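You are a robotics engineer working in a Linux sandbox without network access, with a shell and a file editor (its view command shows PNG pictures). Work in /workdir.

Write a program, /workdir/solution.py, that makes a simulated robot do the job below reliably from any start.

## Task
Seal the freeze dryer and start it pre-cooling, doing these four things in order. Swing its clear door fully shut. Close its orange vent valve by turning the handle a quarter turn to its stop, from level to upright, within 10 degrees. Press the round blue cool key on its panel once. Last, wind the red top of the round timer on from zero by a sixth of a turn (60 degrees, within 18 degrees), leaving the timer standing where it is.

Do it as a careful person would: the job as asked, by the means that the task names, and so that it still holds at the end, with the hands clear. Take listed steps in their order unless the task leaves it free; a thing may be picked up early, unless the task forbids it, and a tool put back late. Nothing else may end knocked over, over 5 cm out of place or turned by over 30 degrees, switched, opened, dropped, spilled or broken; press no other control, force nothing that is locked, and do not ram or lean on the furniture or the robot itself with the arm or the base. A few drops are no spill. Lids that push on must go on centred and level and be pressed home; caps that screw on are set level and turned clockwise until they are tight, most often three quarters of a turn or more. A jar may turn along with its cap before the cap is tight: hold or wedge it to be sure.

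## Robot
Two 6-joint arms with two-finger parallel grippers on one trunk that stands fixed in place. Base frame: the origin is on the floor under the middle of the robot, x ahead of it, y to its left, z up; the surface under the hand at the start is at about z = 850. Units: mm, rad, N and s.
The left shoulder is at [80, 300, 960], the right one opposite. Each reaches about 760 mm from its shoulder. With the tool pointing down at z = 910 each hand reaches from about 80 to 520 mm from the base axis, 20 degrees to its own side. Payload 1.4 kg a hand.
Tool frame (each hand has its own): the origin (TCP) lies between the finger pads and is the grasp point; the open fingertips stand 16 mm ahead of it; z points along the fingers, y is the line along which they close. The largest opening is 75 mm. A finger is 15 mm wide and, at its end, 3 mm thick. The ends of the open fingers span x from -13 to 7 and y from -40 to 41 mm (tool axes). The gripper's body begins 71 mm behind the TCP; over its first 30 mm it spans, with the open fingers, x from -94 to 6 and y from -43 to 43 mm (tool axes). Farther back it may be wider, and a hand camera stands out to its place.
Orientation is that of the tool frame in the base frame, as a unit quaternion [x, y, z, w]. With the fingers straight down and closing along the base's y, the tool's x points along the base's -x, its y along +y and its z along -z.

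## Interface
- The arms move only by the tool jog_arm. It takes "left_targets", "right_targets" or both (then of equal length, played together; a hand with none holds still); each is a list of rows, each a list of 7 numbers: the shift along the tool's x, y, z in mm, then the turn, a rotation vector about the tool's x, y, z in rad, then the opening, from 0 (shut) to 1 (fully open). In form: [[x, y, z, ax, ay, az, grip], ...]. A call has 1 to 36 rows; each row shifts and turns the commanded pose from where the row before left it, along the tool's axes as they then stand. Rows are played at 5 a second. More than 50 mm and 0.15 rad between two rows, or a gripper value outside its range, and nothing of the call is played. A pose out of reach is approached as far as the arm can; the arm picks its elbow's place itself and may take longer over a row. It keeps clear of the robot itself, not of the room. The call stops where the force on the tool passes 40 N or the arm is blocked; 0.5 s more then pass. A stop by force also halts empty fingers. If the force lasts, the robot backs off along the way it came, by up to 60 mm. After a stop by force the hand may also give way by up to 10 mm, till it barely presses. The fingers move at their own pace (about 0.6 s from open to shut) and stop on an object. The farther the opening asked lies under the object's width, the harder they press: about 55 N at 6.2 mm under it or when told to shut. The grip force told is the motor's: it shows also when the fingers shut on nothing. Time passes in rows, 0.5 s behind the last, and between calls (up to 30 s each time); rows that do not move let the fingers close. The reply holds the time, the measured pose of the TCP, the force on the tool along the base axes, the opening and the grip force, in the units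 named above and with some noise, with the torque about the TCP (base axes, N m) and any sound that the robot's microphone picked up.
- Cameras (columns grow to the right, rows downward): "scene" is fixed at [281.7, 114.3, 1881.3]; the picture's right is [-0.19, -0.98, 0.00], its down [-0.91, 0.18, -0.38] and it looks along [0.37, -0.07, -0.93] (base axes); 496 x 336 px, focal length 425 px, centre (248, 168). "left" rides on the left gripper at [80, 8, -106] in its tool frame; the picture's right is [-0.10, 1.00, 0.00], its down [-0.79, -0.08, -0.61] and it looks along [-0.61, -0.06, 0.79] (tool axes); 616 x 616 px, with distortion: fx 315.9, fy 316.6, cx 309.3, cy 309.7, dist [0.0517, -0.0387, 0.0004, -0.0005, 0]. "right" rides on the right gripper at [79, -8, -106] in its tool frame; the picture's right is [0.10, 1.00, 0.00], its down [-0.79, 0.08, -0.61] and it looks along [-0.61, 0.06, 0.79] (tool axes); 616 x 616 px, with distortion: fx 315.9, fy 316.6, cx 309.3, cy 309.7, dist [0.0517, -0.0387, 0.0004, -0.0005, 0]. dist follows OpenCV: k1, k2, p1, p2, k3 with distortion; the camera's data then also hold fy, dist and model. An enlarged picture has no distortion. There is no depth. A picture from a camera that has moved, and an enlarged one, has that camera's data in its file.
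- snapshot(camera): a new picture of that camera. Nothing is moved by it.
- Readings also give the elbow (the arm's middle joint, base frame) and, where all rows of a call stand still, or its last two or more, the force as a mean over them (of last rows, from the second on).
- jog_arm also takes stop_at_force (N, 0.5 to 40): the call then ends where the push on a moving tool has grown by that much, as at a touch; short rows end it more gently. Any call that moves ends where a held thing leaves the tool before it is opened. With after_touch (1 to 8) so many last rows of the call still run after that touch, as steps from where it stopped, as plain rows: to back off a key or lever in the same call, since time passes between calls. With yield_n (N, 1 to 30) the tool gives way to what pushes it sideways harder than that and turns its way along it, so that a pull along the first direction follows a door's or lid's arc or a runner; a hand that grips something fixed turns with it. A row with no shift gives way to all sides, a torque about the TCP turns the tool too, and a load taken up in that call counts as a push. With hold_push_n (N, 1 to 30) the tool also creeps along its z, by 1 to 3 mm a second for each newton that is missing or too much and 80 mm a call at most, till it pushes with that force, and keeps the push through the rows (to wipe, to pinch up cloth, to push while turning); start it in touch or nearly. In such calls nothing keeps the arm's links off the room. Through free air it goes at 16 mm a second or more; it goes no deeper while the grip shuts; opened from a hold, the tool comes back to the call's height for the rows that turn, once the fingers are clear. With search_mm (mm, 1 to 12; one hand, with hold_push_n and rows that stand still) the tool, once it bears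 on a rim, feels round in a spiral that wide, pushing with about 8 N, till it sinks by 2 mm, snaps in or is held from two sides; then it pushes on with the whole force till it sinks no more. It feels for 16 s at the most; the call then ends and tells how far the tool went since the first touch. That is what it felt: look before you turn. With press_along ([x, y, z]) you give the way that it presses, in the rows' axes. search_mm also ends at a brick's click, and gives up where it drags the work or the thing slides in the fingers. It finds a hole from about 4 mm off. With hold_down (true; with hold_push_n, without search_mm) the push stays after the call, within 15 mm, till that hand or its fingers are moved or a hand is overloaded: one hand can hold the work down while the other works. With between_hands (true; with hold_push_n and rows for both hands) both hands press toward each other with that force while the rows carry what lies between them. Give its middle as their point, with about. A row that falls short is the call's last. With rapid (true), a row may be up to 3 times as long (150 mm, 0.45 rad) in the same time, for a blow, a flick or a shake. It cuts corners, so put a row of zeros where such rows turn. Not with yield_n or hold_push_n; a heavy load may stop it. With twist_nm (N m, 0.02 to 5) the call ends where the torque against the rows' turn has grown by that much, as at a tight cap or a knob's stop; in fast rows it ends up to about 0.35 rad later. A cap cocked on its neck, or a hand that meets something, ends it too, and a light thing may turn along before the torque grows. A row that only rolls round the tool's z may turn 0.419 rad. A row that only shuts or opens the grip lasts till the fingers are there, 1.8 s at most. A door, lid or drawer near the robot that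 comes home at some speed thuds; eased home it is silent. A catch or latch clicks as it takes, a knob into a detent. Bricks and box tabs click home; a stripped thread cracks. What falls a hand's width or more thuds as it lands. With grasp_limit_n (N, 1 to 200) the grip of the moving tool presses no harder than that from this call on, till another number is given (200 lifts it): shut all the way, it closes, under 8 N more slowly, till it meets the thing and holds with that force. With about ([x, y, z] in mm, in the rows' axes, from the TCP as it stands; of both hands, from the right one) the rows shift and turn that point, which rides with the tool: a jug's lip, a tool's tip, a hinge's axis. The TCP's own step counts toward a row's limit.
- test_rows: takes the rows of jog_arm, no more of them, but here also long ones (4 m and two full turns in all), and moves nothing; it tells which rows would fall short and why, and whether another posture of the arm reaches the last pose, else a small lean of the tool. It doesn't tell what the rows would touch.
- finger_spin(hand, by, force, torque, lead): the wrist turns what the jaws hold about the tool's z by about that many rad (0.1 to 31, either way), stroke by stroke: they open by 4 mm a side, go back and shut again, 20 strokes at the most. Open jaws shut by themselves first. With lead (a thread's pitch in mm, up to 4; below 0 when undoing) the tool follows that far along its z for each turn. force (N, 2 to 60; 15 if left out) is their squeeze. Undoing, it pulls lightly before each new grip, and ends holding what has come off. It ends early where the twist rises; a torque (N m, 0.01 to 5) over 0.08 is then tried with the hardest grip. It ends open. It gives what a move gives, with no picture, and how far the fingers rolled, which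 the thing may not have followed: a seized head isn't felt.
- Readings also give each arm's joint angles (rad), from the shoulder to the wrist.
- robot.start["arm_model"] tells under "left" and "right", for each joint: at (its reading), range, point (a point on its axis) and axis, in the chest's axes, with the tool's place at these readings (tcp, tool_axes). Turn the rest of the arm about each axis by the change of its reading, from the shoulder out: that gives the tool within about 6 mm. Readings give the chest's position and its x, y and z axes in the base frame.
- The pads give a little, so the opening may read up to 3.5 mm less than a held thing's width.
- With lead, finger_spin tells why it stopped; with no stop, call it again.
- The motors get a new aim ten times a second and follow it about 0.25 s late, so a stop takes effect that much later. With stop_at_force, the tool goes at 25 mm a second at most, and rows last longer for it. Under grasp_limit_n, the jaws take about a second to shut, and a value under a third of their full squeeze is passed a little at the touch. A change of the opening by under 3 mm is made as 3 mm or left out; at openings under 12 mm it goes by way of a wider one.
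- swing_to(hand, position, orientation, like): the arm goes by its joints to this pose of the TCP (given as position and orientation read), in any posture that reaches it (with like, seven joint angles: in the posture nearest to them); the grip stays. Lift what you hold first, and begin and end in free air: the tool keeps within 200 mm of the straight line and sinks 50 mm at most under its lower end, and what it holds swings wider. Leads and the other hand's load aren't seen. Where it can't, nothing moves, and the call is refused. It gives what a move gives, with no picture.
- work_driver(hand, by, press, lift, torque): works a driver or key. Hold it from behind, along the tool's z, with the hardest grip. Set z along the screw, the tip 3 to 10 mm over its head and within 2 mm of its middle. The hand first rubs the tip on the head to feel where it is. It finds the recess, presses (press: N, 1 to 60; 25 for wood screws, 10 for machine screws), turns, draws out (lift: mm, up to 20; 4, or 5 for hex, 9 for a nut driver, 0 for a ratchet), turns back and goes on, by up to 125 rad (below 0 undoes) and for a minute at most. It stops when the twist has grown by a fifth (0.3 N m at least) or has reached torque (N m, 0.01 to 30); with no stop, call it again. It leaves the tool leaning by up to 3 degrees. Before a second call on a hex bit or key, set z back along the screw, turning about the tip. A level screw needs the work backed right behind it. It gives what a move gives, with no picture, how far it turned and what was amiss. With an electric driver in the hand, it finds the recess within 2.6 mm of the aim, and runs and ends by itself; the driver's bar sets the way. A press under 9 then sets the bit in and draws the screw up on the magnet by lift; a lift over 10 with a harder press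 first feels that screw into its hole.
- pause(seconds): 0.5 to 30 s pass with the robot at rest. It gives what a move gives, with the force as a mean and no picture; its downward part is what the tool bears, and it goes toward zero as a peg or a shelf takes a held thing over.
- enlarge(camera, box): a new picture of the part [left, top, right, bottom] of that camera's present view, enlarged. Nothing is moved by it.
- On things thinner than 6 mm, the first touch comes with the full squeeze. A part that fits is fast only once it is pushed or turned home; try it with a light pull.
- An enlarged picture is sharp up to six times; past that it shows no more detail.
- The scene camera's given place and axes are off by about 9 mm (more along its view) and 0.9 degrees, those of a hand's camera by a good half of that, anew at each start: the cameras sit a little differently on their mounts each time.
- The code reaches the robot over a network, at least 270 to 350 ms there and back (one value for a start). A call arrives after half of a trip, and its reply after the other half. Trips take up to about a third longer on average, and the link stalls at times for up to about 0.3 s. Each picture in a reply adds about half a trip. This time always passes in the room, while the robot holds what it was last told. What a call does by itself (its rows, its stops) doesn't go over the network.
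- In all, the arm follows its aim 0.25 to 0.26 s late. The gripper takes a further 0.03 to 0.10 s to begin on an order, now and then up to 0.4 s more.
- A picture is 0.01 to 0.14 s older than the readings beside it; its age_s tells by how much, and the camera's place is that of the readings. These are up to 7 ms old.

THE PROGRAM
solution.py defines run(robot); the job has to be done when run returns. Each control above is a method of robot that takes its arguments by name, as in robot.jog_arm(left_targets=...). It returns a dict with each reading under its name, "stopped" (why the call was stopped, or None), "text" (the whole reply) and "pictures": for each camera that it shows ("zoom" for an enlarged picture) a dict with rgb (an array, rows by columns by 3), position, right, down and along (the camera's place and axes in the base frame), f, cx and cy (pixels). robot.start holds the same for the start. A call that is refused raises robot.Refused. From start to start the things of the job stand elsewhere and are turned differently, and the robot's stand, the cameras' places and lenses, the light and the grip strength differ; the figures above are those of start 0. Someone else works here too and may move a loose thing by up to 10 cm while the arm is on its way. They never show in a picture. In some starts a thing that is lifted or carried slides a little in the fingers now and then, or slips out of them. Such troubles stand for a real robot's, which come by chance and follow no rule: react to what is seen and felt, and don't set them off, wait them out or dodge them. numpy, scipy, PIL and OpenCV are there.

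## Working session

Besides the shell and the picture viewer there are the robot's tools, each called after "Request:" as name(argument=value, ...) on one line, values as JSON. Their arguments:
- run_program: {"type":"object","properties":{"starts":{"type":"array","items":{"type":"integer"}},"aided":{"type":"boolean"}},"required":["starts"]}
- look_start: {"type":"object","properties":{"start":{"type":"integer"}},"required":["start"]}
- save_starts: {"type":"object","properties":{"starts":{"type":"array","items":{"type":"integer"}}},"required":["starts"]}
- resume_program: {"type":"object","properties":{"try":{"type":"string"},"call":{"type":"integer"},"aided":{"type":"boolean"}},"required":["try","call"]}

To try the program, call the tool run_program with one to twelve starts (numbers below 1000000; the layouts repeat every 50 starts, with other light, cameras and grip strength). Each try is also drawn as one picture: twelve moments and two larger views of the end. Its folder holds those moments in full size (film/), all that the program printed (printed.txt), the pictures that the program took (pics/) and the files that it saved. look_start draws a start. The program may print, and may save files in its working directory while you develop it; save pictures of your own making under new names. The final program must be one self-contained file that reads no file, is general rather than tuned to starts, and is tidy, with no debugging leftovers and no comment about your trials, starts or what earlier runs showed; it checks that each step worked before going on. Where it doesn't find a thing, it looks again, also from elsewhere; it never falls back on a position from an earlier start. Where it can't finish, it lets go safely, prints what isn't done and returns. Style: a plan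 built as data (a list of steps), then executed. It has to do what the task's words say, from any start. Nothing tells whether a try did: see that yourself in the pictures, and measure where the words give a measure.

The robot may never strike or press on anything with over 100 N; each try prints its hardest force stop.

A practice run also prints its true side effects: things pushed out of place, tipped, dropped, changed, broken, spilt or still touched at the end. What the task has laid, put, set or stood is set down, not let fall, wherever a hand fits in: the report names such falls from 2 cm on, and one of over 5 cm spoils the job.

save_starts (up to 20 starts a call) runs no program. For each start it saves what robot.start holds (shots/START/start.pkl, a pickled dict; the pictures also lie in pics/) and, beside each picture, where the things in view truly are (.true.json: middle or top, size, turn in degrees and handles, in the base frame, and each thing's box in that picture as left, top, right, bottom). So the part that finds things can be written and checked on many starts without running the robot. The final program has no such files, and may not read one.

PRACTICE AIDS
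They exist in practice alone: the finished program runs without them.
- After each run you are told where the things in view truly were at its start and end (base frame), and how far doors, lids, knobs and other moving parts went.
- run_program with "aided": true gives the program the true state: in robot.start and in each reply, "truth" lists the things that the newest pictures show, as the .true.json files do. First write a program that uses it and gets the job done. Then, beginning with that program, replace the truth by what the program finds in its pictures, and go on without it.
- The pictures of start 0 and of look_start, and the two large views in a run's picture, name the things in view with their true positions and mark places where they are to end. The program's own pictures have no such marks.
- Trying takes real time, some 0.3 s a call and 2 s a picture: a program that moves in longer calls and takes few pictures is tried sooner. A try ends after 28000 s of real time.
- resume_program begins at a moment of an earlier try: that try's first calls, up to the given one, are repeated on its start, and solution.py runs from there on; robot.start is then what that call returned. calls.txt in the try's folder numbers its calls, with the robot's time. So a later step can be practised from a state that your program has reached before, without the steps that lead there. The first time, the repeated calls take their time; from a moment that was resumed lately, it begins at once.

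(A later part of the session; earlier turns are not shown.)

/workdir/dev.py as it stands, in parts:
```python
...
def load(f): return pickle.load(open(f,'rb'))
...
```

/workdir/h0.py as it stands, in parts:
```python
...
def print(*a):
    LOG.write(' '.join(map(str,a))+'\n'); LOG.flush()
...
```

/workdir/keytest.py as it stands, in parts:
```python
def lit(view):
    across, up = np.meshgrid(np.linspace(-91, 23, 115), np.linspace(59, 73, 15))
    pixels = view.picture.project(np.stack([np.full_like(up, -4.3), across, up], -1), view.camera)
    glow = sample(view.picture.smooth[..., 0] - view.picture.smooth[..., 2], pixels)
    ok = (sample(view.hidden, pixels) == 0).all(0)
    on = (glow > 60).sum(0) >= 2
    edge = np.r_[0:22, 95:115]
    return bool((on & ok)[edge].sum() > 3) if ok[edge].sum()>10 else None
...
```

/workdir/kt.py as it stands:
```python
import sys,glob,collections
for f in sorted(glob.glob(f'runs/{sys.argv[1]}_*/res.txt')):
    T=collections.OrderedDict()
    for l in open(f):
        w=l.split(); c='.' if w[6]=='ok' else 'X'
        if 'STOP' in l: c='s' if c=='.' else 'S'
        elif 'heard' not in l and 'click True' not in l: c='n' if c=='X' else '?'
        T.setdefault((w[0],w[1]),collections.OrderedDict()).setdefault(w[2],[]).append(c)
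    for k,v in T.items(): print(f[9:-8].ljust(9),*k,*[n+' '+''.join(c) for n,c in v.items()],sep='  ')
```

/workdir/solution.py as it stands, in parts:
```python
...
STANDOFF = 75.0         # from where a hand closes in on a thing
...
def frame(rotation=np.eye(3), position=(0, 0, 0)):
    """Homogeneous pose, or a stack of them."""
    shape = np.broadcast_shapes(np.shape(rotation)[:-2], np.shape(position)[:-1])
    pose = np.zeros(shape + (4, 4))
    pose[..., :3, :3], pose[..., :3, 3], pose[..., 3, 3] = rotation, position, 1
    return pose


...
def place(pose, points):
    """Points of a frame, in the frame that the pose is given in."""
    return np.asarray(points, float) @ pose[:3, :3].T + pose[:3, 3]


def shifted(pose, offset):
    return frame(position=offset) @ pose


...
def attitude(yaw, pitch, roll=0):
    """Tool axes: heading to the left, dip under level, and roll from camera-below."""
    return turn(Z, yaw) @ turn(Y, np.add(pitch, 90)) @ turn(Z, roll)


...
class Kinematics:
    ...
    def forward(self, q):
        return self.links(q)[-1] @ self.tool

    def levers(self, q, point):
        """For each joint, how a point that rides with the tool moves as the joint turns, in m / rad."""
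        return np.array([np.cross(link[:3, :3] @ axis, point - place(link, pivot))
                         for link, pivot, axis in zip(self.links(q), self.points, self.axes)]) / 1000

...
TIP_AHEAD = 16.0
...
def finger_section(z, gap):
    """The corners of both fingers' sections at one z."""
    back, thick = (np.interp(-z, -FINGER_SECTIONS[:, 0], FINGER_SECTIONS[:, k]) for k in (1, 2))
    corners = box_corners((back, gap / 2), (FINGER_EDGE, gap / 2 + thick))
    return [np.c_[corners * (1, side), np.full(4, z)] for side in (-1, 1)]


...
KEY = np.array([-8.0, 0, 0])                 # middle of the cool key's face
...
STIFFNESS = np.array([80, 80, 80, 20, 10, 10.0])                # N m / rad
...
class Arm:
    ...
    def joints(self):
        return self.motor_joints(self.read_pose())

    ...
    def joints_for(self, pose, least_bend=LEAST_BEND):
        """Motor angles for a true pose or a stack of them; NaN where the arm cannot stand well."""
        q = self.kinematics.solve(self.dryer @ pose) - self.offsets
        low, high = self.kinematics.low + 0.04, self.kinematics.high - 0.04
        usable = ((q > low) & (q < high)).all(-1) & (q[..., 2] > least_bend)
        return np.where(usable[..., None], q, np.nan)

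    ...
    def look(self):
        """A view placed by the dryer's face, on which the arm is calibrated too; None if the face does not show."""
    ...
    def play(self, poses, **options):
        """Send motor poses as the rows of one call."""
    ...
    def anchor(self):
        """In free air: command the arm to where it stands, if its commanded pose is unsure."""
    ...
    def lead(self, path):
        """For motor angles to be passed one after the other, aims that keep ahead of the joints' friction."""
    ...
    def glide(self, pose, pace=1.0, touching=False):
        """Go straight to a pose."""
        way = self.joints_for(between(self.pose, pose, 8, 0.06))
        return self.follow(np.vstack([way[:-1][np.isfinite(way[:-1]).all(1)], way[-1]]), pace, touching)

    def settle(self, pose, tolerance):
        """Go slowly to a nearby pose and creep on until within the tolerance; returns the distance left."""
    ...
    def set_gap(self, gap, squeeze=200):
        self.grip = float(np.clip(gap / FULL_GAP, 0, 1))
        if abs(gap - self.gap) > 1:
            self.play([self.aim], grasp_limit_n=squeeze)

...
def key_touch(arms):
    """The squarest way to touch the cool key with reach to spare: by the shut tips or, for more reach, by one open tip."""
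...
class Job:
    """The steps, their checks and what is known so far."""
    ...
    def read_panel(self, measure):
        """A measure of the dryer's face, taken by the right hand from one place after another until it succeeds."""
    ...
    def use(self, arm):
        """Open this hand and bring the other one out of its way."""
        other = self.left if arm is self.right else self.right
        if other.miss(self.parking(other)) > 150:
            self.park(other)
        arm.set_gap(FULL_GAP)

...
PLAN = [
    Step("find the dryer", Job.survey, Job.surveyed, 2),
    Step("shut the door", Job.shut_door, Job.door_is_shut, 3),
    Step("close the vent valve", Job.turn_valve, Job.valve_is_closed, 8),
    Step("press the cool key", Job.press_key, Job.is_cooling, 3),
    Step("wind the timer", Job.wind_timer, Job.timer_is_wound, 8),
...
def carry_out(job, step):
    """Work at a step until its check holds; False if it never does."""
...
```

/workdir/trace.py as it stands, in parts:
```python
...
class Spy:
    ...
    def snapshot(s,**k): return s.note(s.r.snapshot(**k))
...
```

Request:
run_program(starts=[11,13,50,61,62,63,67,2,3,4,6,57], aided=true)

```text
start 11: the program ran to its end; ended at 454 s after 156 calls; force stops 0; side effects: none; picture: runs/031_start11/film.png
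truly, at the start (base frame, mm): freeze dryer door middle [700.0, 179.0, 1030.0], turned to 40.0 degrees (shut 0.0, open 115.0); vent valve middle [775.0, -100.0, 928.0], turned to 90.0 degrees (shut 0.0, open 90.0); cool key middle [796.0, -32.0, 1062.0], slid to -0.0 (shut 0.0, open 2.0); dial middle [691.0, 11.0, 898.0], turned to 0.0 degrees (shut 0.0, open 355.0); kitchen timer middle [691.0, 11.0, 867.0], turned 131.0 degrees; left cupboard door middle [429.0, 264.0, 460.0], turned to 0.0 degrees (shut 0.0, open 108.0); right cupboard door middle [429.0, -164.0, 460.0], turned to 0.0 degrees (shut 0.0, open 108.0)
truly, at the end (base frame, mm): freeze dryer door middle [786.0, 148.0, 1030.0], turned to 0.0 degrees (shut 0.0, open 115.0); vent valve middle [775.0, -100.0, 928.0], turned to 90.0 degrees (shut 0.0, open 90.0); cool key middle [796.0, -32.0, 1062.0], slid to -0.0 (shut 0.0, open 2.0); dial middle [691.0, 10.0, 898.0], turned to 0.3 degrees (shut 0.0, open 355.0); vacuum key middle [796.0, -94.0, 1062.0], slid to -0.0 (shut 0.0, open 2.0); freeze dryer power switch middle [793.0, -20.0, 920.0], turned to -11.0 degrees (shut 11.0, open -11.0); kitchen timer middle [691.0, 10.0, 867.0], turned 130.0 degrees; empty glass vial middle [930.0, -236.0, 874.0], turned -90.0 degrees; empty glass vial middle [930.0, -270.0, 874.0], turned -90.0 degrees; empty glass vial middle [970.0, -236.0, 874.0], turned -90.0 degrees; empty vial tray middle [950.0, -270.0, 861.0], turned -90.0 degrees; empty glass vial middle [930.0, -304.0, 874.0], turned -90.0 degrees; empty glass vial middle [970.0, -270.0, 874.0], turned -90.0 degrees; empty glass vial middle [970.0, -304.0, 874.0], turned -90.0 degrees
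truly, parts that move: freeze dryer door turns from 0 (shut) to 115 (open) degrees: 40 at the start, 0 to 40 on the way, 0 at the end; vent valve turns from 0 (shut) to 90 (open) degrees: 90 at the start, 90 to 90 on the way, 90 at the end; cool key slides from 0 (shut) to 2 (open) mm: -0 at the start, -0 to -0 on the way, -0 at the end; dial turns from 0 (shut) to 355 (open) degrees: 0 at the start, 0 to 0.3 on the way, 0.3 at the end; left cupboard door turns from 0 (shut) to 108 (open) degrees: 0 at the start, 0 to 0 on the way, 0 at the end; right cupboard door turns from 0 (shut) to 108 (open) degrees: 0 at the start, 0 to 0 on the way, 0 at the end; vacuum key slides from 0 (shut) to 2 (open) mm: -0 at the start, -0 to -0 on the way, -0 at the end; freeze dryer power switch turns from 11 (shut) to -11 (open) degrees: -11 at the start, -11 to -11 on the way, -11 at the end

start 13: the program ran to its end; ended at 452 s after 152 calls; force stops 0; side effects: none; picture: runs/031_start13/film.png
truly, at the start (base frame, mm): freeze dryer door middle [700.0, 179.0, 1030.0], turned to 40.0 degrees (shut 0.0, open 115.0); vent valve middle [775.0, -100.0, 928.0], turned to 90.0 degrees (shut 0.0, open 90.0); cool key middle [796.0, -32.0, 1062.0], slid to -0.0 (shut 0.0, open 2.0); dial middle [657.0, -149.0, 898.0], turned to 0.0 degrees (shut 0.0, open 355.0); kitchen timer middle [657.0, -149.0, 867.0], turned 32.0 degrees; left cupboard door middle [429.0, 264.0, 460.0], turned to 0.0 degrees (shut 0.0, open 108.0); right cupboard door middle [429.0, -164.0, 460.0], turned to 0.0 degrees (shut 0.0, open 108.0)
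truly, at the end (base frame, mm): freeze dryer door middle [786.0, 148.0, 1030.0], turned to 0.0 degrees (shut 0.0, open 115.0); vent valve middle [775.0, -100.0, 928.0], turned to 90.0 degrees (shut 0.0, open 90.0); cool key middle [796.0, -32.0, 1062.0], slid to -0.0 (shut 0.0, open 2.0); dial middle [657.0, -149.0, 898.0], turned to 0.0 degrees (shut 0.0, open 355.0); vacuum key middle [796.0, -94.0, 1062.0], slid to -0.0 (shut 0.0, open 2.0); freeze dryer power switch middle [793.0, -20.0, 920.0], turned to -11.0 degrees (shut 11.0, open -11.0); kitchen timer middle [657.0, -149.0, 867.0], turned 32.0 degrees; empty glass vial middle [930.0, -236.0, 874.0], turned -90.0 degrees; empty glass vial middle [930.0, -270.0, 874.0], turned -90.0 degrees; empty glass vial middle [970.0, -236.0, 874.0], turned -90.0 degrees; empty vial tray middle [950.0, -270.0, 861.0], turned -90.0 degrees; empty glass vial middle [930.0, -304.0, 874.0], turned -90.0 degrees; empty glass vial middle [970.0, -270.0, 874.0], turned -90.0 degrees; empty glass vial middle [970.0, -304.0, 874.0], turned -90.0 degrees; fourth manifold knob middle [810.0, -90.0, 1528.0], turned to 0.0 degrees (shut 0.0, open 180.0)
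truly, parts that move: freeze dryer door turns from 0 (shut) to 115 (open) degrees: 40 at the start, 0 to 40 on the way, 0 at the end; vent valve turns from 0 (shut) to 90 (open) degrees: 90 at the start, 90 to 90 on the way, 90 at the end; cool key slides from 0 (shut) to 2 (open) mm: -0 at the start, -0 to -0 on the way, -0 at the end; dial turns from 0 (shut) to 355 (open) degrees: 0 at the start, 0 to 0 on the way, 0 at the end; left cupboard door turns from 0 (shut) to 108 (open) degrees: 0 at the start, 0 to 0 on the way, 0 at the end; right cupboard door turns from 0 (shut) to 108 (open) degrees: 0 at the start, 0 to 0 on the way, 0 at the end; vacuum key slides from 0 (shut) to 2 (open) mm: -0 at the start, -0 to -0 on the way, -0 at the end; freeze dryer power switch turns from 11 (shut) to -11 (open) degrees: -11 at the start, -11 to -11 on the way, -11 at the end

start 50: the program ran to its end; ended at 485 s after 159 calls; force stops 7, the hardest at 40 N; side effects: none; picture: runs/031_start50/film.png
truly, at the start (base frame, mm): freeze dryer door middle [700.0, 179.0, 1030.0], turned to 40.0 degrees (shut 0.0, open 115.0); vent valve middle [775.0, -100.0, 928.0], turned to 90.0 degrees (shut 0.0, open 90.0); cool key middle [796.0, -32.0, 1062.0], slid to -0.0 (shut 0.0, open 2.0); dial middle [657.0, 19.0, 898.0], turned to 0.0 degrees (shut 0.0, open 355.0); kitchen timer middle [657.0, 19.0, 867.0], turned -146.0 degrees; left cupboard door middle [429.0, 264.0, 460.0], turned to 0.0 degrees (shut 0.0, open 108.0)
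truly, at the end (base frame, mm): freeze dryer door middle [786.0, 148.0, 1030.0], turned to 0.0 degrees (shut 0.0, open 115.0); vent valve middle [775.0, -100.0, 928.0], turned to 90.0 degrees (shut 0.0, open 90.0); cool key middle [796.0, -32.0, 1062.0], slid to -0.0 (shut 0.0, open 2.0); dial middle [657.0, 19.0, 898.0], turned to 0.0 degrees (shut 0.0, open 355.0); vacuum key middle [796.0, -94.0, 1062.0], slid to -0.0 (shut 0.0, open 2.0); freeze dryer power switch middle [793.0, -20.0, 920.0], turned to -11.0 degrees (shut 11.0, open -11.0); kitchen timer middle [657.0, 19.0, 867.0], turned -146.0 degrees; empty glass vial middle [930.0, -236.0, 874.0], turned -90.0 degrees; empty glass vial middle [930.0, -270.0, 874.0], turned -90.0 degrees; empty glass vial middle [970.0, -236.0, 874.0], turned -90.0 degrees; empty vial tray middle [950.0, -270.0, 861.0], turned -90.0 degrees; third manifold knob middle [810.0, 17.0, 1528.0], turned to 0.0 degrees (shut 0.0, open 180.0); empty glass vial middle [930.0, -304.0, 874.0], turned -90.0 degrees; empty glass vial middle [970.0, -270.0, 874.0], turned -90.0 degrees; fourth manifold knob middle [810.0, -90.0, 1528.0], turned to 0.0 degrees (shut 0.0, open 180.0)
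truly, parts that move: freeze dryer door turns from 0 (shut) to 115 (open) degrees: 40 at the start, 0 to 40 on the way, 0 at the end; vent valve turns from 0 (shut) to 90 (open) degrees: 90 at the start, 90 to 90 on the way, 90 at the end; cool key slides from 0 (shut) to 2 (open) mm: -0 at the start, -0 to -0 on the way, -0 at the end; dial turns from 0 (shut) to 355 (open) degrees: 0 at the start, 0 to 0 on the way, 0 at the end; left cupboard door turns from 0 (shut) to 108 (open) degrees: 0 at the start, 0 to 0 on the way, 0 at the end; vacuum key slides from 0 (shut) to 2 (open) mm: -0 at the start, -0 to -0 on the way, -0 at the end; freeze dryer power switch turns from 11 (shut) to -11 (open) degrees: -11 at the start, -11 to -11 on the way, -11 at the end; first manifold knob turns from 0 (shut) to 180 (open) degrees: 0 at the start, 0 to 0 on the way, 0 at the end

start 61: the program ran to its end; ended at 419 s after 153 calls; force stops 0; side effects: none; picture: runs/031_start61/film.png
truly, at the start (base frame, mm): freeze dryer door middle [700.0, 179.0, 1030.0], turned to 40.0 degrees (shut 0.0, open 115.0); vent valve middle [775.0, -100.0, 928.0], turned to 90.0 degrees (shut 0.0, open 90.0); cool key middle [796.0, -32.0, 1062.0], slid to -0.0 (shut 0.0, open 2.0); dial middle [691.0, 11.0, 898.0], turned to 0.0 degrees (shut 0.0, open 355.0); kitchen timer middle [691.0, 11.0, 867.0], turned 131.0 degrees; left cupboard door middle [429.0, 264.0, 460.0], turned to 0.0 degrees (shut 0.0, open 108.0); right cupboard door middle [429.0, -164.0, 460.0], turned to 0.0 degrees (shut 0.0, open 108.0)
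truly, at the end (base frame, mm): freeze dryer door middle [786.0, 148.0, 1030.0], turned to 0.0 degrees (shut 0.0, open 115.0); vent valve middle [775.0, -100.0, 928.0], turned to 90.0 degrees (shut 0.0, open 90.0); cool key middle [796.0, -32.0, 1062.0], slid to -0.0 (shut 0.0, open 2.0); dial middle [691.0, 10.0, 898.0], turned to 0.2 degrees (shut 0.0, open 355.0); vacuum key middle [796.0, -94.0, 1062.0], slid to -0.0 (shut 0.0, open 2.0); freeze dryer power switch middle [793.0, -20.0, 920.0], turned to -11.0 degrees (shut 11.0, open -11.0); kitchen timer middle [691.0, 10.0, 867.0], turned 130.0 degrees; empty glass vial middle [930.0, -236.0, 874.0], turned -90.0 degrees; empty glass vial middle [930.0, -270.0, 874.0], turned -90.0 degrees; empty glass vial middle [970.0, -236.0, 874.0], turned -90.0 degrees; empty vial tray middle [950.0, -270.0, 861.0], turned -90.0 degrees; empty glass vial middle [930.0, -304.0, 874.0], turned -90.0 degrees; empty glass vial middle [970.0, -270.0, 874.0], turned -90.0 degrees; empty glass vial middle [970.0, -304.0, 874.0], turned -90.0 degrees
truly, parts that move: freeze dryer door turns from 0 (shut) to 115 (open) degrees: 40 at the start, 0 to 40 on the way, 0 at the end; vent valve turns from 0 (shut) to 90 (open) degrees: 90 at the start, 90 to 90 on the way, 90 at the end; cool key slides from 0 (shut) to 2 (open) mm: -0 at the start, -0 to -0 on the way, -0 at the end; dial turns from 0 (shut) to 355 (open) degrees: 0 at the start, 0 to 0.2 on the way, 0.2 at the end; left cupboard door turns from 0 (shut) to 108 (open) degrees: 0 at the start, 0 to 0 on the way, 0 at the end; right cupboard door turns from 0 (shut) to 108 (open) degrees: 0 at the start, 0 to 0 on the way, 0 at the end; vacuum key slides from 0 (shut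) to 2 (open) mm: -0 at the start, -0 to -0 on the way, -0 at the end; freeze dryer power switch turns from 11 (shut) to -11 (open) degrees: -11 at the start, -11 to -11 on the way, -11 at the end

start 62: the program ran to its end; ended at 448 s after 153 calls; force stops 1, the hardest at 40 N; side effects: none; picture: runs/031_start62/film.png
truly, at the start (base frame, mm): freeze dryer door middle [700.0, 179.0, 1030.0], turned to 40.0 degrees (shut 0.0, open 115.0); vent valve middle [775.0, -100.0, 928.0], turned to 90.0 degrees (shut 0.0, open 90.0); cool key middle [796.0, -32.0, 1062.0], slid to -0.0 (shut 0.0, open 2.0); dial middle [542.0, -46.0, 898.0], turned to 0.0 degrees (shut 0.0, open 355.0); kitchen timer middle [542.0, -46.0, 867.0], turned 58.0 degrees; left cupboard door middle [429.0, 264.0, 460.0], turned to 0.0 degrees (shut 0.0, open 108.0); right cupboard door middle [429.0, -164.0, 460.0], turned to 0.0 degrees (shut 0.0, open 108.0)
truly, at the end (base frame, mm): freeze dryer door middle [786.0, 148.0, 1030.0], turned to 0.0 degrees (shut 0.0, open 115.0); vent valve middle [775.0, -100.0, 928.0], turned to 90.0 degrees (shut 0.0, open 90.0); cool key middle [796.0, -32.0, 1062.0], slid to -0.0 (shut 0.0, open 2.0); dial middle [542.0, -46.0, 898.0], turned to 0.0 degrees (shut 0.0, open 355.0); vacuum key middle [796.0, -94.0, 1062.0], slid to -0.0 (shut 0.0, open 2.0); freeze dryer power switch middle [793.0, -20.0, 920.0], turned to -11.0 degrees (shut 11.0, open -11.0); kitchen timer middle [542.0, -46.0, 867.0], turned 58.0 degrees; empty glass vial middle [930.0, -236.0, 874.0], turned -90.0 degrees; empty glass vial middle [930.0, -270.0, 874.0], turned -90.0 degrees; empty glass vial middle [970.0, -236.0, 874.0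], turned -90.0 degrees; empty vial tray middle [950.0, -270.0, 861.0], turned -90.0 degrees; empty glass vial middle [930.0, -304.0, 874.0], turned -90.0 degrees; empty glass vial middle [970.0, -270.0, 874.0], turned -90.0 degrees; empty glass vial middle [970.0, -304.0, 874.0], turned -90.0 degrees
truly, parts that move: freeze dryer door turns from 0 (shut) to 115 (open) degrees: 40 at the start, 0 to 40 on the way, 0 at the end; vent valve turns from 0 (shut) to 90 (open) degrees: 90 at the start, 90 to 90 on the way, 90 at the end; cool key slides from 0 (shut) to 2 (open) mm: -0 at the start, -0 to 1.5 on the way, -0 at the end; dial turns from 0 (shut) to 355 (open) degrees: 0 at the start, 0 to 0 on the way, 0 at the end; left cupboard door turns from 0 (shut) to 108 (open) degrees: 0 at the start, 0 to 0 on the way, 0 at the end; right cupboard door turns from 0 (shut) to 108 (open) degrees: 0 at the start, 0 to 0 on the way, 0 at the end; vacuum key slides from 0 (shut) to 2 (open) mm: -0 at the start, -0 to -0 on the way, -0 at the end; freeze dryer power switch turns from 11 (shut) to -11 (open) degrees: -11 at the start, -11 to -11 on the way, -11 at the end

start 63: the program ran to its end; ended at 442 s after 157 calls; force stops 0; side effects: none; picture: runs/031_start63/film.png
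truly, at the start (base frame, mm): freeze dryer door middle [700.0, 179.0, 1030.0], turned to 40.0 degrees (shut 0.0, open 115.0); vent valve middle [775.0, -100.0, 928.0], turned to 90.0 degrees (shut 0.0, open 90.0); cool key middle [796.0, -32.0, 1062.0], slid to -0.0 (shut 0.0, open 2.0); dial middle [657.0, -149.0, 898.0], turned to 0.0 degrees (shut 0.0, open 355.0); kitchen timer middle [657.0, -149.0, 867.0], turned 32.0 degrees; left cupboard door middle [429.0, 264.0, 460.0], turned to 0.0 degrees (shut 0.0, open 108.0); right cupboard door middle [429.0, -164.0, 460.0], turned to 0.0 degrees (shut 0.0, open 108.0)
truly, at the end (base frame, mm): freeze dryer door middle [786.0, 148.0, 1030.0], turned to 0.0 degrees (shut 0.0, open 115.0); vent valve middle [775.0, -100.0, 928.0], turned to 90.0 degrees (shut 0.0, open 90.0); cool key middle [796.0, -32.0, 1062.0], slid to -0.0 (shut 0.0, open 2.0); dial middle [657.0, -149.0, 898.0], turned to 0.0 degrees (shut 0.0, open 355.0); vacuum key middle [796.0, -94.0, 1062.0], slid to -0.0 (shut 0.0, open 2.0); freeze dryer power switch middle [793.0, -20.0, 920.0], turned to -11.0 degrees (shut 11.0, open -11.0); kitchen timer middle [657.0, -149.0, 867.0], turned 32.0 degrees; empty glass vial middle [930.0, -236.0, 874.0], turned -90.0 degrees; empty glass vial middle [930.0, -270.0, 874.0], turned -90.0 degrees; empty glass vial middle [970.0, -236.0, 874.0], turned -90.0 degrees; empty vial tray middle [950.0, -270.0, 861.0], turned -90.0 degrees; empty glass vial middle [930.0, -304.0, 874.0], turned -90.0 degrees; empty glass vial middle [970.0, -270.0, 874.0], turned -90.0 degrees; empty glass vial middle [970.0, -304.0, 874.0], turned -90.0 degrees; fourth manifold knob middle [810.0, -90.0, 1528.0],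 turned to 0.0 degrees (shut 0.0, open 180.0); third manifold knob middle [810.0, 17.0, 1528.0], turned to 0.0 degrees (shut 0.0, open 180.0)
truly, parts that move: freeze dryer door turns from 0 (shut) to 115 (open) degrees: 40 at the start, 0 to 40 on the way, 0 at the end; vent valve turns from 0 (shut) to 90 (open) degrees: 90 at the start, 90 to 90 on the way, 90 at the end; cool key slides from 0 (shut) to 2 (open) mm: -0 at the start, -0 to -0 on the way, -0 at the end; dial turns from 0 (shut) to 355 (open) degrees: 0 at the start, 0 to 0 on the way, 0 at the end; left cupboard door turns from 0 (shut) to 108 (open) degrees: 0 at the start, 0 to 0 on the way, 0 at the end; right cupboard door turns from 0 (shut) to 108 (open) degrees: 0 at the start, 0 to 0 on the way, 0 at the end; vacuum key slides from 0 (shut) to 2 (open) mm: -0 at the start, -0 to -0 on the way, -0 at the end; freeze dryer power switch turns from 11 (shut) to -11 (open) degrees: -11 at the start, -11 to -11 on the way, -11 at the end

start 67: the program ran to its end; ended at 457 s after 153 calls; force stops 1, the hardest at 40 N; side effects: none; picture: runs/031_start67/film.png
truly, at the start (base frame, mm): freeze dryer door middle [700.0, 179.0, 1030.0], turned to 40.0 degrees (shut 0.0, open 115.0); vent valve middle [775.0, -100.0, 928.0], turned to 90.0 degrees (shut 0.0, open 90.0); cool key middle [796.0, -32.0, 1062.0], slid to -0.0 (shut 0.0, open 2.0); dial middle [582.0, -214.0, 898.0], turned to 0.0 degrees (shut 0.0, open 355.0); kitchen timer middle [582.0, -214.0, 867.0], turned -59.0 degrees; left cupboard door middle [429.0, 264.0, 460.0], turned to 0.0 degrees (shut 0.0, open 108.0); right cupboard door middle [429.0, -164.0, 460.0], turned to 0.0 degrees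 (shut 0.0, open 108.0)
truly, at the end (base frame, mm): freeze dryer door middle [786.0, 148.0, 1030.0], turned to 0.0 degrees (shut 0.0, open 115.0); vent valve middle [775.0, -100.0, 928.0], turned to 90.0 degrees (shut 0.0, open 90.0); cool key middle [796.0, -32.0, 1062.0], slid to -0.0 (shut 0.0, open 2.0); dial middle [582.0, -214.0, 898.0], turned to 0.0 degrees (shut 0.0, open 355.0); vacuum key middle [796.0, -94.0, 1062.0], slid to -0.0 (shut 0.0, open 2.0); kitchen timer middle [582.0, -214.0, 867.0], turned -59.0 degrees; empty glass vial middle [930.0, -236.0, 874.0], turned -90.0 degrees; empty glass vial middle [930.0, -270.0, 874.0], turned -90.0 degrees; empty glass vial middle [970.0, -236.0, 874.0], turned -90.0 degrees; empty vial tray middle [950.0, -270.0, 861.0], turned -90.0 degrees; empty glass vial middle [930.0, -304.0, 874.0], turned -90.0 degrees; empty glass vial middle [970.0, -270.0, 874.0], turned -90.0 degrees; empty glass vial middle [970.0, -304.0, 874.0], turned -90.0 degrees; fourth manifold knob middle [810.0, -90.0, 1528.0], turned to 0.0 degrees (shut 0.0, open 180.0); third manifold knob middle [810.0, 17.0, 1528.0], turned to 0.0 degrees (shut 0.0, open 180.0); spray bottle trigger middle [1110.0, -263.0, 1075.0], turned to -0.0 degrees (shut 0.0, open 20.0)
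truly, parts that move: freeze dryer door turns from 0 (shut) to 115 (open) degrees: 40 at the start, 0 to 40 on the way, 0 at the end; vent valve turns from 0 (shut) to 90 (open) degrees: 90 at the start, 90 to 90 on the way, 90 at the end; cool key slides from 0 (shut) to 2 (open) mm: -0 at the start, -0 to 1.5 on the way, -0 at the end; dial turns from 0 (shut) to 355 (open) degrees: 0 at the start, 0 to 0 on the way, 0 at the end; left cupboard door turns from 0 (shut) to 108 (open) degrees: 0 at the start, 0 to 0 on the way, 0 at the end; right cupboard door turns from 0 (shut) to 108 (open) degrees: 0 at the start, 0 to 0 on the way, 0 at the end; vacuum key slides from 0 (shut) to 2 (open) mm: -0 at the start, -0 to -0 on the way, -0 at the end; freeze dryer power switch turns from 11 (shut) to -11 (open) degrees: -11 at the start, -11 to -11 on the way, -11 at the end

start 2: the program ran to its end; ended at 317 s after 133 calls; force stops 0; side effects: none; picture: runs/031_start2/film.png
truly, at the start (base frame, mm): freeze dryer door middle [650.0, 129.0, 1030.0], turned to 40.0 degrees (shut 0.0, open 115.0); vent valve middle [724.0, -150.0, 928.0], turned to 90.0 degrees (shut 0.0, open 90.0); cool key middle [746.0, -82.0, 1062.0], slid to -0.0 (shut 0.0, open 2.0); dial middle [576.0, -217.0, 898.0], turned to 0.0 degrees (shut 0.0, open 355.0); kitchen timer middle [576.0, -217.0, 867.0], turned -29.0 degrees; freeze dryer power switch middle [743.0, -70.0, 920.0], turned to -11.0 degrees (shut 11.0, open -11.0); vacuum key middle [746.0, -144.0, 1062.0], slid to -0.0 (shut 0.0, open 2.0); right cupboard door middle [379.0, -214.0, 460.0], turned to 0.0 degrees (shut 0.0, open 108.0); left cupboard door middle [379.0, 214.0, 460.0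], turned to 0.0 degrees (shut 0.0, open 108.0)
truly, at the end (base frame, mm): freeze dryer door middle [736.0, 98.0, 1030.0], turned to 0.0 degrees (shut 0.0, open 115.0); vent valve middle [724.0, -150.0, 928.0], turned to 90.0 degrees (shut 0.0, open 90.0); cool key middle [746.0, -82.0, 1062.0], slid to -0.0 (shut 0.0, open 2.0); dial middle [576.0, -217.0, 898.0], turned to 0.0 degrees (shut 0.0, open 355.0); vacuum key middle [746.0, -144.0, 1062.0], slid to -0.0 (shut 0.0, open 2.0); freeze dryer power switch middle [743.0, -70.0, 920.0], turned to -11.0 degrees (shut 11.0, open -11.0); kitchen timer middle [576.0, -217.0, 867.0], turned -29.0 degrees; empty glass vial middle [880.0, -286.0, 874.0], turned -90.0 degrees; empty glass vial middle [880.0, -320.0, 874.0], turned -90.0 degrees; empty glass vial middle [920.0, -286.0, 874.0], turned -90.0 degrees; empty vial tray middle [900.0, -320.0, 861.0], turned -90.0 degrees; empty glass vial middle [880.0, -354.0, 874.0], turned -90.0 degrees; empty glass vial middle [920.0, -320.0, 874.0], turned -90.0 degrees; empty glass vial middle [920.0, -354.0, 874.0], turned -90.0 degrees
truly, parts that move: freeze dryer door turns from 0 (shut) to 115 (open) degrees: 40 at the start, 0 to 40 on the way, 0 at the end; vent valve turns from 0 (shut) to 90 (open) degrees: 90 at the start, 90 to 90 on the way, 90 at the end; cool key slides from 0 (shut) to 2 (open) mm: -0 at the start, -0 to -0 on the way, -0 at the end; dial turns from 0 (shut) to 355 (open) degrees: 0 at the start, 0 to 0 on the way, 0 at the end; freeze dryer power switch turns from 11 (shut) to -11 (open) degrees: -11 at the start, -11 to -11 on the way, -11 at the end; vacuum key slides from 0 (shut) to 2 (open) mm: -0 at the start, -0 to -0 on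 the way, -0 at the end; right cupboard door turns from 0 (shut) to 108 (open) degrees: 0 at the start, 0 to 0 on the way, 0 at the end; left cupboard door turns from 0 (shut) to 108 (open) degrees: 0 at the start, 0 to 0 on the way, 0 at the end

start 3: the program ran to its end; ended at 350 s after 136 calls; force stops 0; side effects: none; picture: runs/031_start3/film.png
truly, at the start (base frame, mm): freeze dryer door middle [650.0, 179.0, 1030.0], turned to 40.0 degrees (shut 0.0, open 115.0); vent valve middle [724.0, -100.0, 928.0], turned to 90.0 degrees (shut 0.0, open 90.0); cool key middle [746.0, -32.0, 1062.0], slid to -0.0 (shut 0.0, open 2.0); dial middle [561.0, -30.0, 898.0], turned to 0.0 degrees (shut 0.0, open 355.0); kitchen timer middle [561.0, -30.0, 867.0], turned -89.0 degrees; vacuum key middle [746.0, -94.0, 1062.0], slid to -0.0 (shut 0.0, open 2.0); freeze dryer power switch middle [743.0, -20.0, 920.0], turned to -11.0 degrees (shut 11.0, open -11.0)
truly, at the end (base frame, mm): freeze dryer door middle [736.0, 148.0, 1030.0], turned to -0.0 degrees (shut 0.0, open 115.0); vent valve middle [724.0, -100.0, 928.0], turned to 90.0 degrees (shut 0.0, open 90.0); cool key middle [746.0, -32.0, 1062.0], slid to -0.0 (shut 0.0, open 2.0); dial middle [561.0, -30.0, 898.0], turned to 0.0 degrees (shut 0.0, open 355.0); vacuum key middle [746.0, -94.0, 1062.0], slid to -0.0 (shut 0.0, open 2.0); freeze dryer power switch middle [743.0, -20.0, 920.0], turned to -11.0 degrees (shut 11.0, open -11.0); kitchen timer middle [561.0, -30.0, 867.0], turned -89.0 degrees; empty glass vial middle [880.0, -236.0, 874.0], turned -90.0 degrees; empty glass vial middle [880.0, -270.0, 874.0], turned -90.0 degrees; empty glass vial middle [920.0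, -236.0, 874.0], turned -90.0 degrees; empty vial tray middle [900.0, -270.0, 861.0], turned -90.0 degrees; empty glass vial middle [880.0, -304.0, 874.0], turned -90.0 degrees; empty glass vial middle [920.0, -270.0, 874.0], turned -90.0 degrees; empty glass vial middle [920.0, -304.0, 874.0], turned -90.0 degrees
truly, parts that move: freeze dryer door turns from 0 (shut) to 115 (open) degrees: 40 at the start, 0 to 40 on the way, -0 at the end; vent valve turns from 0 (shut) to 90 (open) degrees: 90 at the start, 90 to 90 on the way, 90 at the end; cool key slides from 0 (shut) to 2 (open) mm: -0 at the start, -0 to -0 on the way, -0 at the end; dial turns from 0 (shut) to 355 (open) degrees: 0 at the start, 0 to 0 on the way, 0 at the end; vacuum key slides from 0 (shut) to 2 (open) mm: -0 at the start, -0 to -0 on the way, -0 at the end; freeze dryer power switch turns from 11 (shut) to -11 (open) degrees: -11 at the start, -11 to -11 on the way, -11 at the end

start 4: the program ran to its end; ended at 365 s after 136 calls; force stops 0; side effects: none; picture: runs/031_start4/film.png
truly, at the start (base frame, mm): freeze dryer door middle [650.0, 179.0, 1030.0], turned to 40.0 degrees (shut 0.0, open 115.0); vent valve middle [724.0, -100.0, 928.0], turned to 90.0 degrees (shut 0.0, open 90.0); cool key middle [746.0, -32.0, 1062.0], slid to -0.0 (shut 0.0, open 2.0); dial middle [373.0, -140.0, 898.0], turned to 0.0 degrees (shut 0.0, open 355.0); kitchen timer middle [373.0, -140.0, 867.0], turned -33.0 degrees; vacuum key middle [746.0, -94.0, 1062.0], slid to -0.0 (shut 0.0, open 2.0); freeze dryer power switch middle [743.0, -20.0, 920.0], turned to -11.0 degrees (shut 11.0, open -11.0)
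truly, at the end (base frame, mm): freeze dryer door middle [736.0, 148.0, 1030.0], turned to 0.0 degrees (shut 0.0, open 115.0); vent valve middle [724.0, -100.0, 928.0], turned to 90.0 degrees (shut 0.0, open 90.0); cool key middle [746.0, -32.0, 1062.0], slid to -0.0 (shut 0.0, open 2.0); dial middle [373.0, -140.0, 898.0], turned to 0.0 degrees (shut 0.0, open 355.0); vacuum key middle [746.0, -94.0, 1062.0], slid to -0.0 (shut 0.0, open 2.0); freeze dryer power switch middle [743.0, -20.0, 920.0], turned to -11.0 degrees (shut 11.0, open -11.0); empty glass vial middle [880.0, -236.0, 874.0], turned -90.0 degrees; empty glass vial middle [880.0, -270.0, 874.0], turned -90.0 degrees; kitchen timer middle [373.0, -140.0, 867.0], turned -33.0 degrees; empty vial tray middle [900.0, -270.0, 861.0], turned -90.0 degrees; empty glass vial middle [880.0, -304.0, 874.0], turned -90.0 degrees; empty glass vial middle [920.0, -270.0, 874.0], turned -90.0 degrees; empty glass vial middle [920.0, -304.0, 874.0], turned -90.0 degrees
truly, parts that move: freeze dryer door turns from 0 (shut) to 115 (open) degrees: 40 at the start, 0 to 40 on the way, 0 at the end; vent valve turns from 0 (shut) to 90 (open) degrees: 90 at the start, 90 to 90 on the way, 90 at the end; cool key slides from 0 (shut) to 2 (open) mm: -0 at the start, -0 to -0 on the way, -0 at the end; dial turns from 0 (shut) to 355 (open) degrees: 0 at the start, 0 to 0 on the way, 0 at the end; vacuum key slides from 0 (shut) to 2 (open) mm: -0 at the start, -0 to -0 on the way, -0 at the end; freeze dryer power switch turns from 11 (shut) to -11 (open) degrees: -11 at the start, -11 to -11 on the way, -11 at the end

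start 6: the program ran to its end; ended at 352 s after 138 calls; force stops 0; side effects: none; picture: runs/031_start6/film.png
truly, at the start (base frame, mm): freeze dryer door middle [650.0, 179.0, 1030.0], turned to 40.0 degrees (shut 0.0, open 115.0); vent valve middle [724.0, -100.0, 928.0], turned to 90.0 degrees (shut 0.0, open 90.0); cool key middle [746.0, -32.0, 1062.0], slid to -0.0 (shut 0.0, open 2.0); dial middle [357.0, -129.0, 898.0], turned to 0.0 degrees (shut 0.0, open 355.0); kitchen timer middle [357.0, -129.0, 867.0], turned -60.0 degrees; vacuum key middle [746.0, -94.0, 1062.0], slid to -0.0 (shut 0.0, open 2.0); freeze dryer power switch middle [743.0, -20.0, 920.0], turned to -11.0 degrees (shut 11.0, open -11.0); right cupboard door middle [379.0, -164.0, 460.0], turned to 0.0 degrees (shut 0.0, open 108.0)
truly, at the end (base frame, mm): freeze dryer door middle [736.0, 148.0, 1030.0], turned to 0.0 degrees (shut 0.0, open 115.0); vent valve middle [724.0, -100.0, 928.0], turned to 90.0 degrees (shut 0.0, open 90.0); cool key middle [746.0, -32.0, 1062.0], slid to -0.0 (shut 0.0, open 2.0); dial middle [357.0, -129.0, 898.0], turned to 0.0 degrees (shut 0.0, open 355.0); vacuum key middle [746.0, -94.0, 1062.0], slid to -0.0 (shut 0.0, open 2.0); empty glass vial middle [880.0, -236.0, 874.0], turned -90.0 degrees; empty glass vial middle [880.0, -270.0, 874.0], turned -90.0 degrees; empty glass vial middle [920.0, -236.0, 874.0], turned -90.0 degrees; empty vial tray middle [900.0, -270.0, 861.0], turned -90.0 degrees; empty glass vial middle [880.0, -304.0, 874.0], turned -90.0 degrees; empty glass vial middle [920.0, -270.0, 874.0], turned -90.0 degrees; kitchen timer middle [357.0, -129.0, 867.0], turned -60.0 degrees;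 empty glass vial middle [920.0, -304.0, 874.0], turned -90.0 degrees
truly, parts that move: freeze dryer door turns from 0 (shut) to 115 (open) degrees: 40 at the start, 0 to 40 on the way, 0 at the end; vent valve turns from 0 (shut) to 90 (open) degrees: 90 at the start, 90 to 90 on the way, 90 at the end; cool key slides from 0 (shut) to 2 (open) mm: -0 at the start, -0 to -0 on the way, -0 at the end; dial turns from 0 (shut) to 355 (open) degrees: 0 at the start, 0 to 0 on the way, 0 at the end; vacuum key slides from 0 (shut) to 2 (open) mm: -0 at the start, -0 to -0 on the way, -0 at the end; freeze dryer power switch turns from 11 (shut) to -11 (open) degrees: -11 at the start, -11 to -11 on the way, -11 at the end; right cupboard door turns from 0 (shut) to 108 (open) degrees: 0 at the start, 0 to 0 on the way, 0 at the end

start 57: the program ran to its end; ended at 337 s after 136 calls; force stops 0; side effects: none; picture: runs/031_start57/film.png
truly, at the start (base frame, mm): freeze dryer door middle [650.0, 179.0, 1030.0], turned to 40.0 degrees (shut 0.0, open 115.0); vent valve middle [724.0, -100.0, 928.0], turned to 90.0 degrees (shut 0.0, open 90.0); cool key middle [746.0, -32.0, 1062.0], slid to -0.0 (shut 0.0, open 2.0); dial middle [551.0, -157.0, 898.0], turned to 0.0 degrees (shut 0.0, open 355.0); kitchen timer middle [551.0, -157.0, 867.0], turned 162.0 degrees; vacuum key middle [746.0, -94.0, 1062.0], slid to -0.0 (shut 0.0, open 2.0); freeze dryer power switch middle [743.0, -20.0, 920.0], turned to -11.0 degrees (shut 11.0, open -11.0)
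truly, at the end (base frame, mm): freeze dryer door middle [736.0, 148.0, 1030.0], turned to 0.0 degrees (shut 0.0, open 115.0); vent valve middle [724.0, -100.0, 928.0], turned to 90.0 degrees (shut 0.0, open 90.0); cool key middle [746.0, -32.0, 1062.0], slid to -0.0 (shut 0.0, open 2.0); dial middle [551.0, -157.0, 898.0], turned to 0.0 degrees (shut 0.0, open 355.0); vacuum key middle [746.0, -94.0, 1062.0], slid to -0.0 (shut 0.0, open 2.0); kitchen timer middle [551.0, -157.0, 867.0], turned 162.0 degrees; empty glass vial middle [880.0, -236.0, 874.0], turned -90.0 degrees; empty glass vial middle [880.0, -270.0, 874.0], turned -90.0 degrees; empty glass vial middle [920.0, -236.0, 874.0], turned -90.0 degrees; empty vial tray middle [900.0, -270.0, 861.0], turned -90.0 degrees; empty glass vial middle [880.0, -304.0, 874.0], turned -90.0 degrees; empty glass vial middle [920.0, -270.0, 874.0], turned -90.0 degrees; empty glass vial middle [920.0, -304.0, 874.0], turned -90.0 degrees; spray bottle trigger middle [1060.0, -263.0, 1075.0], turned to -0.0 degrees (shut 0.0, open 20.0)
truly, parts that move: freeze dryer door turns from 0 (shut) to 115 (open) degrees: 40 at the start, 0 to 40 on the way, 0 at the end; vent valve turns from 0 (shut) to 90 (open) degrees: 90 at the start, 90 to 90 on the way, 90 at the end; cool key slides from 0 (shut) to 2 (open) mm: -0 at the start, -0 to -0 on the way, -0 at the end; dial turns from 0 (shut) to 355 (open) degrees: 0 at the start, 0 to 0 on the way, 0 at the end; vacuum key slides from 0 (shut) to 2 (open) mm: -0 at the start, -0 to -0 on the way, -0 at the end; freeze dryer power switch turns from 11 (shut) to -11 (open) degrees: -11 at the start, -11 to -11 on the way, -11 at the end; spray bottle trigger turns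 from 0 (shut) to 20 (open) degrees: -0 at the start, -0 to -0 on the way, -0 at the end
```

```bash
cd /workdir && python3 kt.py 031
```

```text
start11    r  0.79  gap0_D787_k6 ....................
start13    r  0.63  gap75_D804_k8 .........  gap75_D804_k9 ...........
start2     r  1.10  gap0_D750_k2 XX..X...............
start3     r  0.85  gap0_D760_k2 XXX....X...XXX...XX.
start4     r  0.78  gap0_D761_k2 .XX.XX.XX.X...X..X..
start50    l  0.53  gap75_D784_k13 nnSnnSnSnnSnS  gap75_D784_k14 nnSnnSn
start57    r  0.94  gap0_D741_k2 X.X.......X....X.X..
start6     r  0.87  gap0_D752_k2 XX.....X.X....X.....
start61    r  0.83  gap0_D788_k6 ..................  gap0_D788_k7 ..
start62    r  0.64  gap0_D801_k8 ...X.......XS...  gap0_D801_k7 .X..
start63    r  0.62  gap75_D806_k9 ......X........  gap75_D806_k10 .  gap75_D806_k8 ....
start67    r  0.66  gap75_D808_k15 ..........  gap75_D808_k16 ......s.  gap75_D808_k14 ..
```

```bash
cd /workdir && python3 - <<'E'
s=open('keytest.py').read()
a=s.index("def run"); 
s=s[:a]+'''def kof(arm):
    L=arm.kinematics.levers(arm.joints, place(arm.dryer, KEY)); return np.linalg.inv(L.T / STIFFNESS @ L)[0, 0] / 1000
def run(robot):
    robot=Spy(robot); job=Job(robot); rng=np.random.default_rng(1)
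    carry_out(job,PLAN[0]); carry_out(job,PLAN[1]); state_=False; res=[]
    job.read_panel(valve_angle)
    arm,gap,pose=key_touch(job.arms); job.use(arm); arm.set_gap(0); sg=1 if arm.side=='right' else -1
    for yaw,pitch in ((0,-3),(10,-9),(20,-15),(0,-3),(10,-9),(20,-15)):
        R=attitude(sg*yaw,pitch); c=np.vstack(finger_section(TIP_AHEAD,0))@R.T; pose=frame(R,KEY-sg*3*Y-c[np.argmax(c[:,0])])
        for distance, move in ((STANDOFF, arm.travel), (35, arm.glide)):
            move(shifted(pose, -distance * X)); arm.look()
        for vin,vout,led in product((0.8,2,4.5),(0.03,0.07,0.14),(1,0)):
            off=rng.uniform(-1,1,3)*(0.5,1.5,1.5); p=shifted(pose,off); r=dict(yaw=yaw,vin=vin,vout=vout,led=led,stop=False)
            arm.settle(shifted(p,-12*X),2.5); k=kof(arm); d=3+12/k; p0=arm.pose[:3,3]-p[:3,3]
            xs=np.r_[-11,-9.5,np.arange(d,-8,-vin)[::-1],d]
            try: arm.play(arm.kinematics.forward(arm.lead(arm.joints_for(shifted(p,np.outer(xs,X)),0.3))))
            except Unfinished as e: r['stop']=True
            r.update(k=k,b=arm.joints[2],F=arm.force,p0=p0,p1=arm.pose[:3,3]-p[:3,3],click=arm.heard_click); mid=lit(arm.snapshot()); r['key']=TR['T']['cool key']['now']
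            line = arm.joints_for(shifted(arm.pose, np.outer(np.arange(0, 90, 0.1), -X)), 0); q0=line[0]
            back=line[np.searchsorted(line[:, 2], q0[2] + np.r_[np.arange(vout,0.3,vout),0.32]).clip(0, len(line) - 1)]
            try: arm.play(arm.kinematics.forward(arm.lead(back) if led else back))
            except Unfinished as e: r['stop2']=True
            r.update(click2=arm.heard_click,p2=arm.pose[:3,3]-p[:3,3])
            arm.glide(shifted(pose,-45*X),0.7); arm.anchor()
            now=lit(arm.snapshot()); TR['n']=min(TR['n'],12)
            r.update(inok=mid!=state_,outok=now==mid); res.append(r); state_=now; pickle.dump(res,open('res.pkl','wb'))
'''
open('keytest.py','w').write(s)
E
cat src/[a-y]_*.py trace.py keytest.py > solution.py
cat > kt2.py <<'E'
import sys,glob,pickle,numpy as np
np.set_printoptions(precision=1,suppress=True,linewidth=200)
R=[dict(r,s=f.split('start')[1][:-8]) for f in sorted(glob.glob(f'runs/{sys.argv[1]}_*/res.pkl')) for r in pickle.load(open(f,'rb'))]
def tab(keys,what):
    for v in sorted({tuple(r[k] for k in keys) for r in R}):
        S=[r for r in R if tuple(r[k] for k in keys)==v]
        print(what,dict(zip(keys,v)),sum(not r[what] for r in S),'/',len(S),'stops',sum(r['stop'] for r in S),'noclick',sum(not r['click'] for r in S))
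if __name__=='__main__':
    tab(['yaw','vin'],'inok'); tab(['yaw','vout','led'],'outok')
    for s in sorted({r['s'] for r in R}):
        for y in sorted({r['yaw'] for r in R}):
            S=[r for r in R if r['s']==s and r['yaw']==y]
            print(s,y,'in',sum(not r['inok'] for r in S),'out',sum(not r['outok'] for r in S),'click2',sum(r['click2'] for r in S),'k%.1f b%.2f'%(S[0]['k'],S[0]['b']),*[np.mean([r[k] for r in S],0) for k in ('F','p0','p1','p2')],min(r['key'] for r in S))
E
```

```text
(no output)
```

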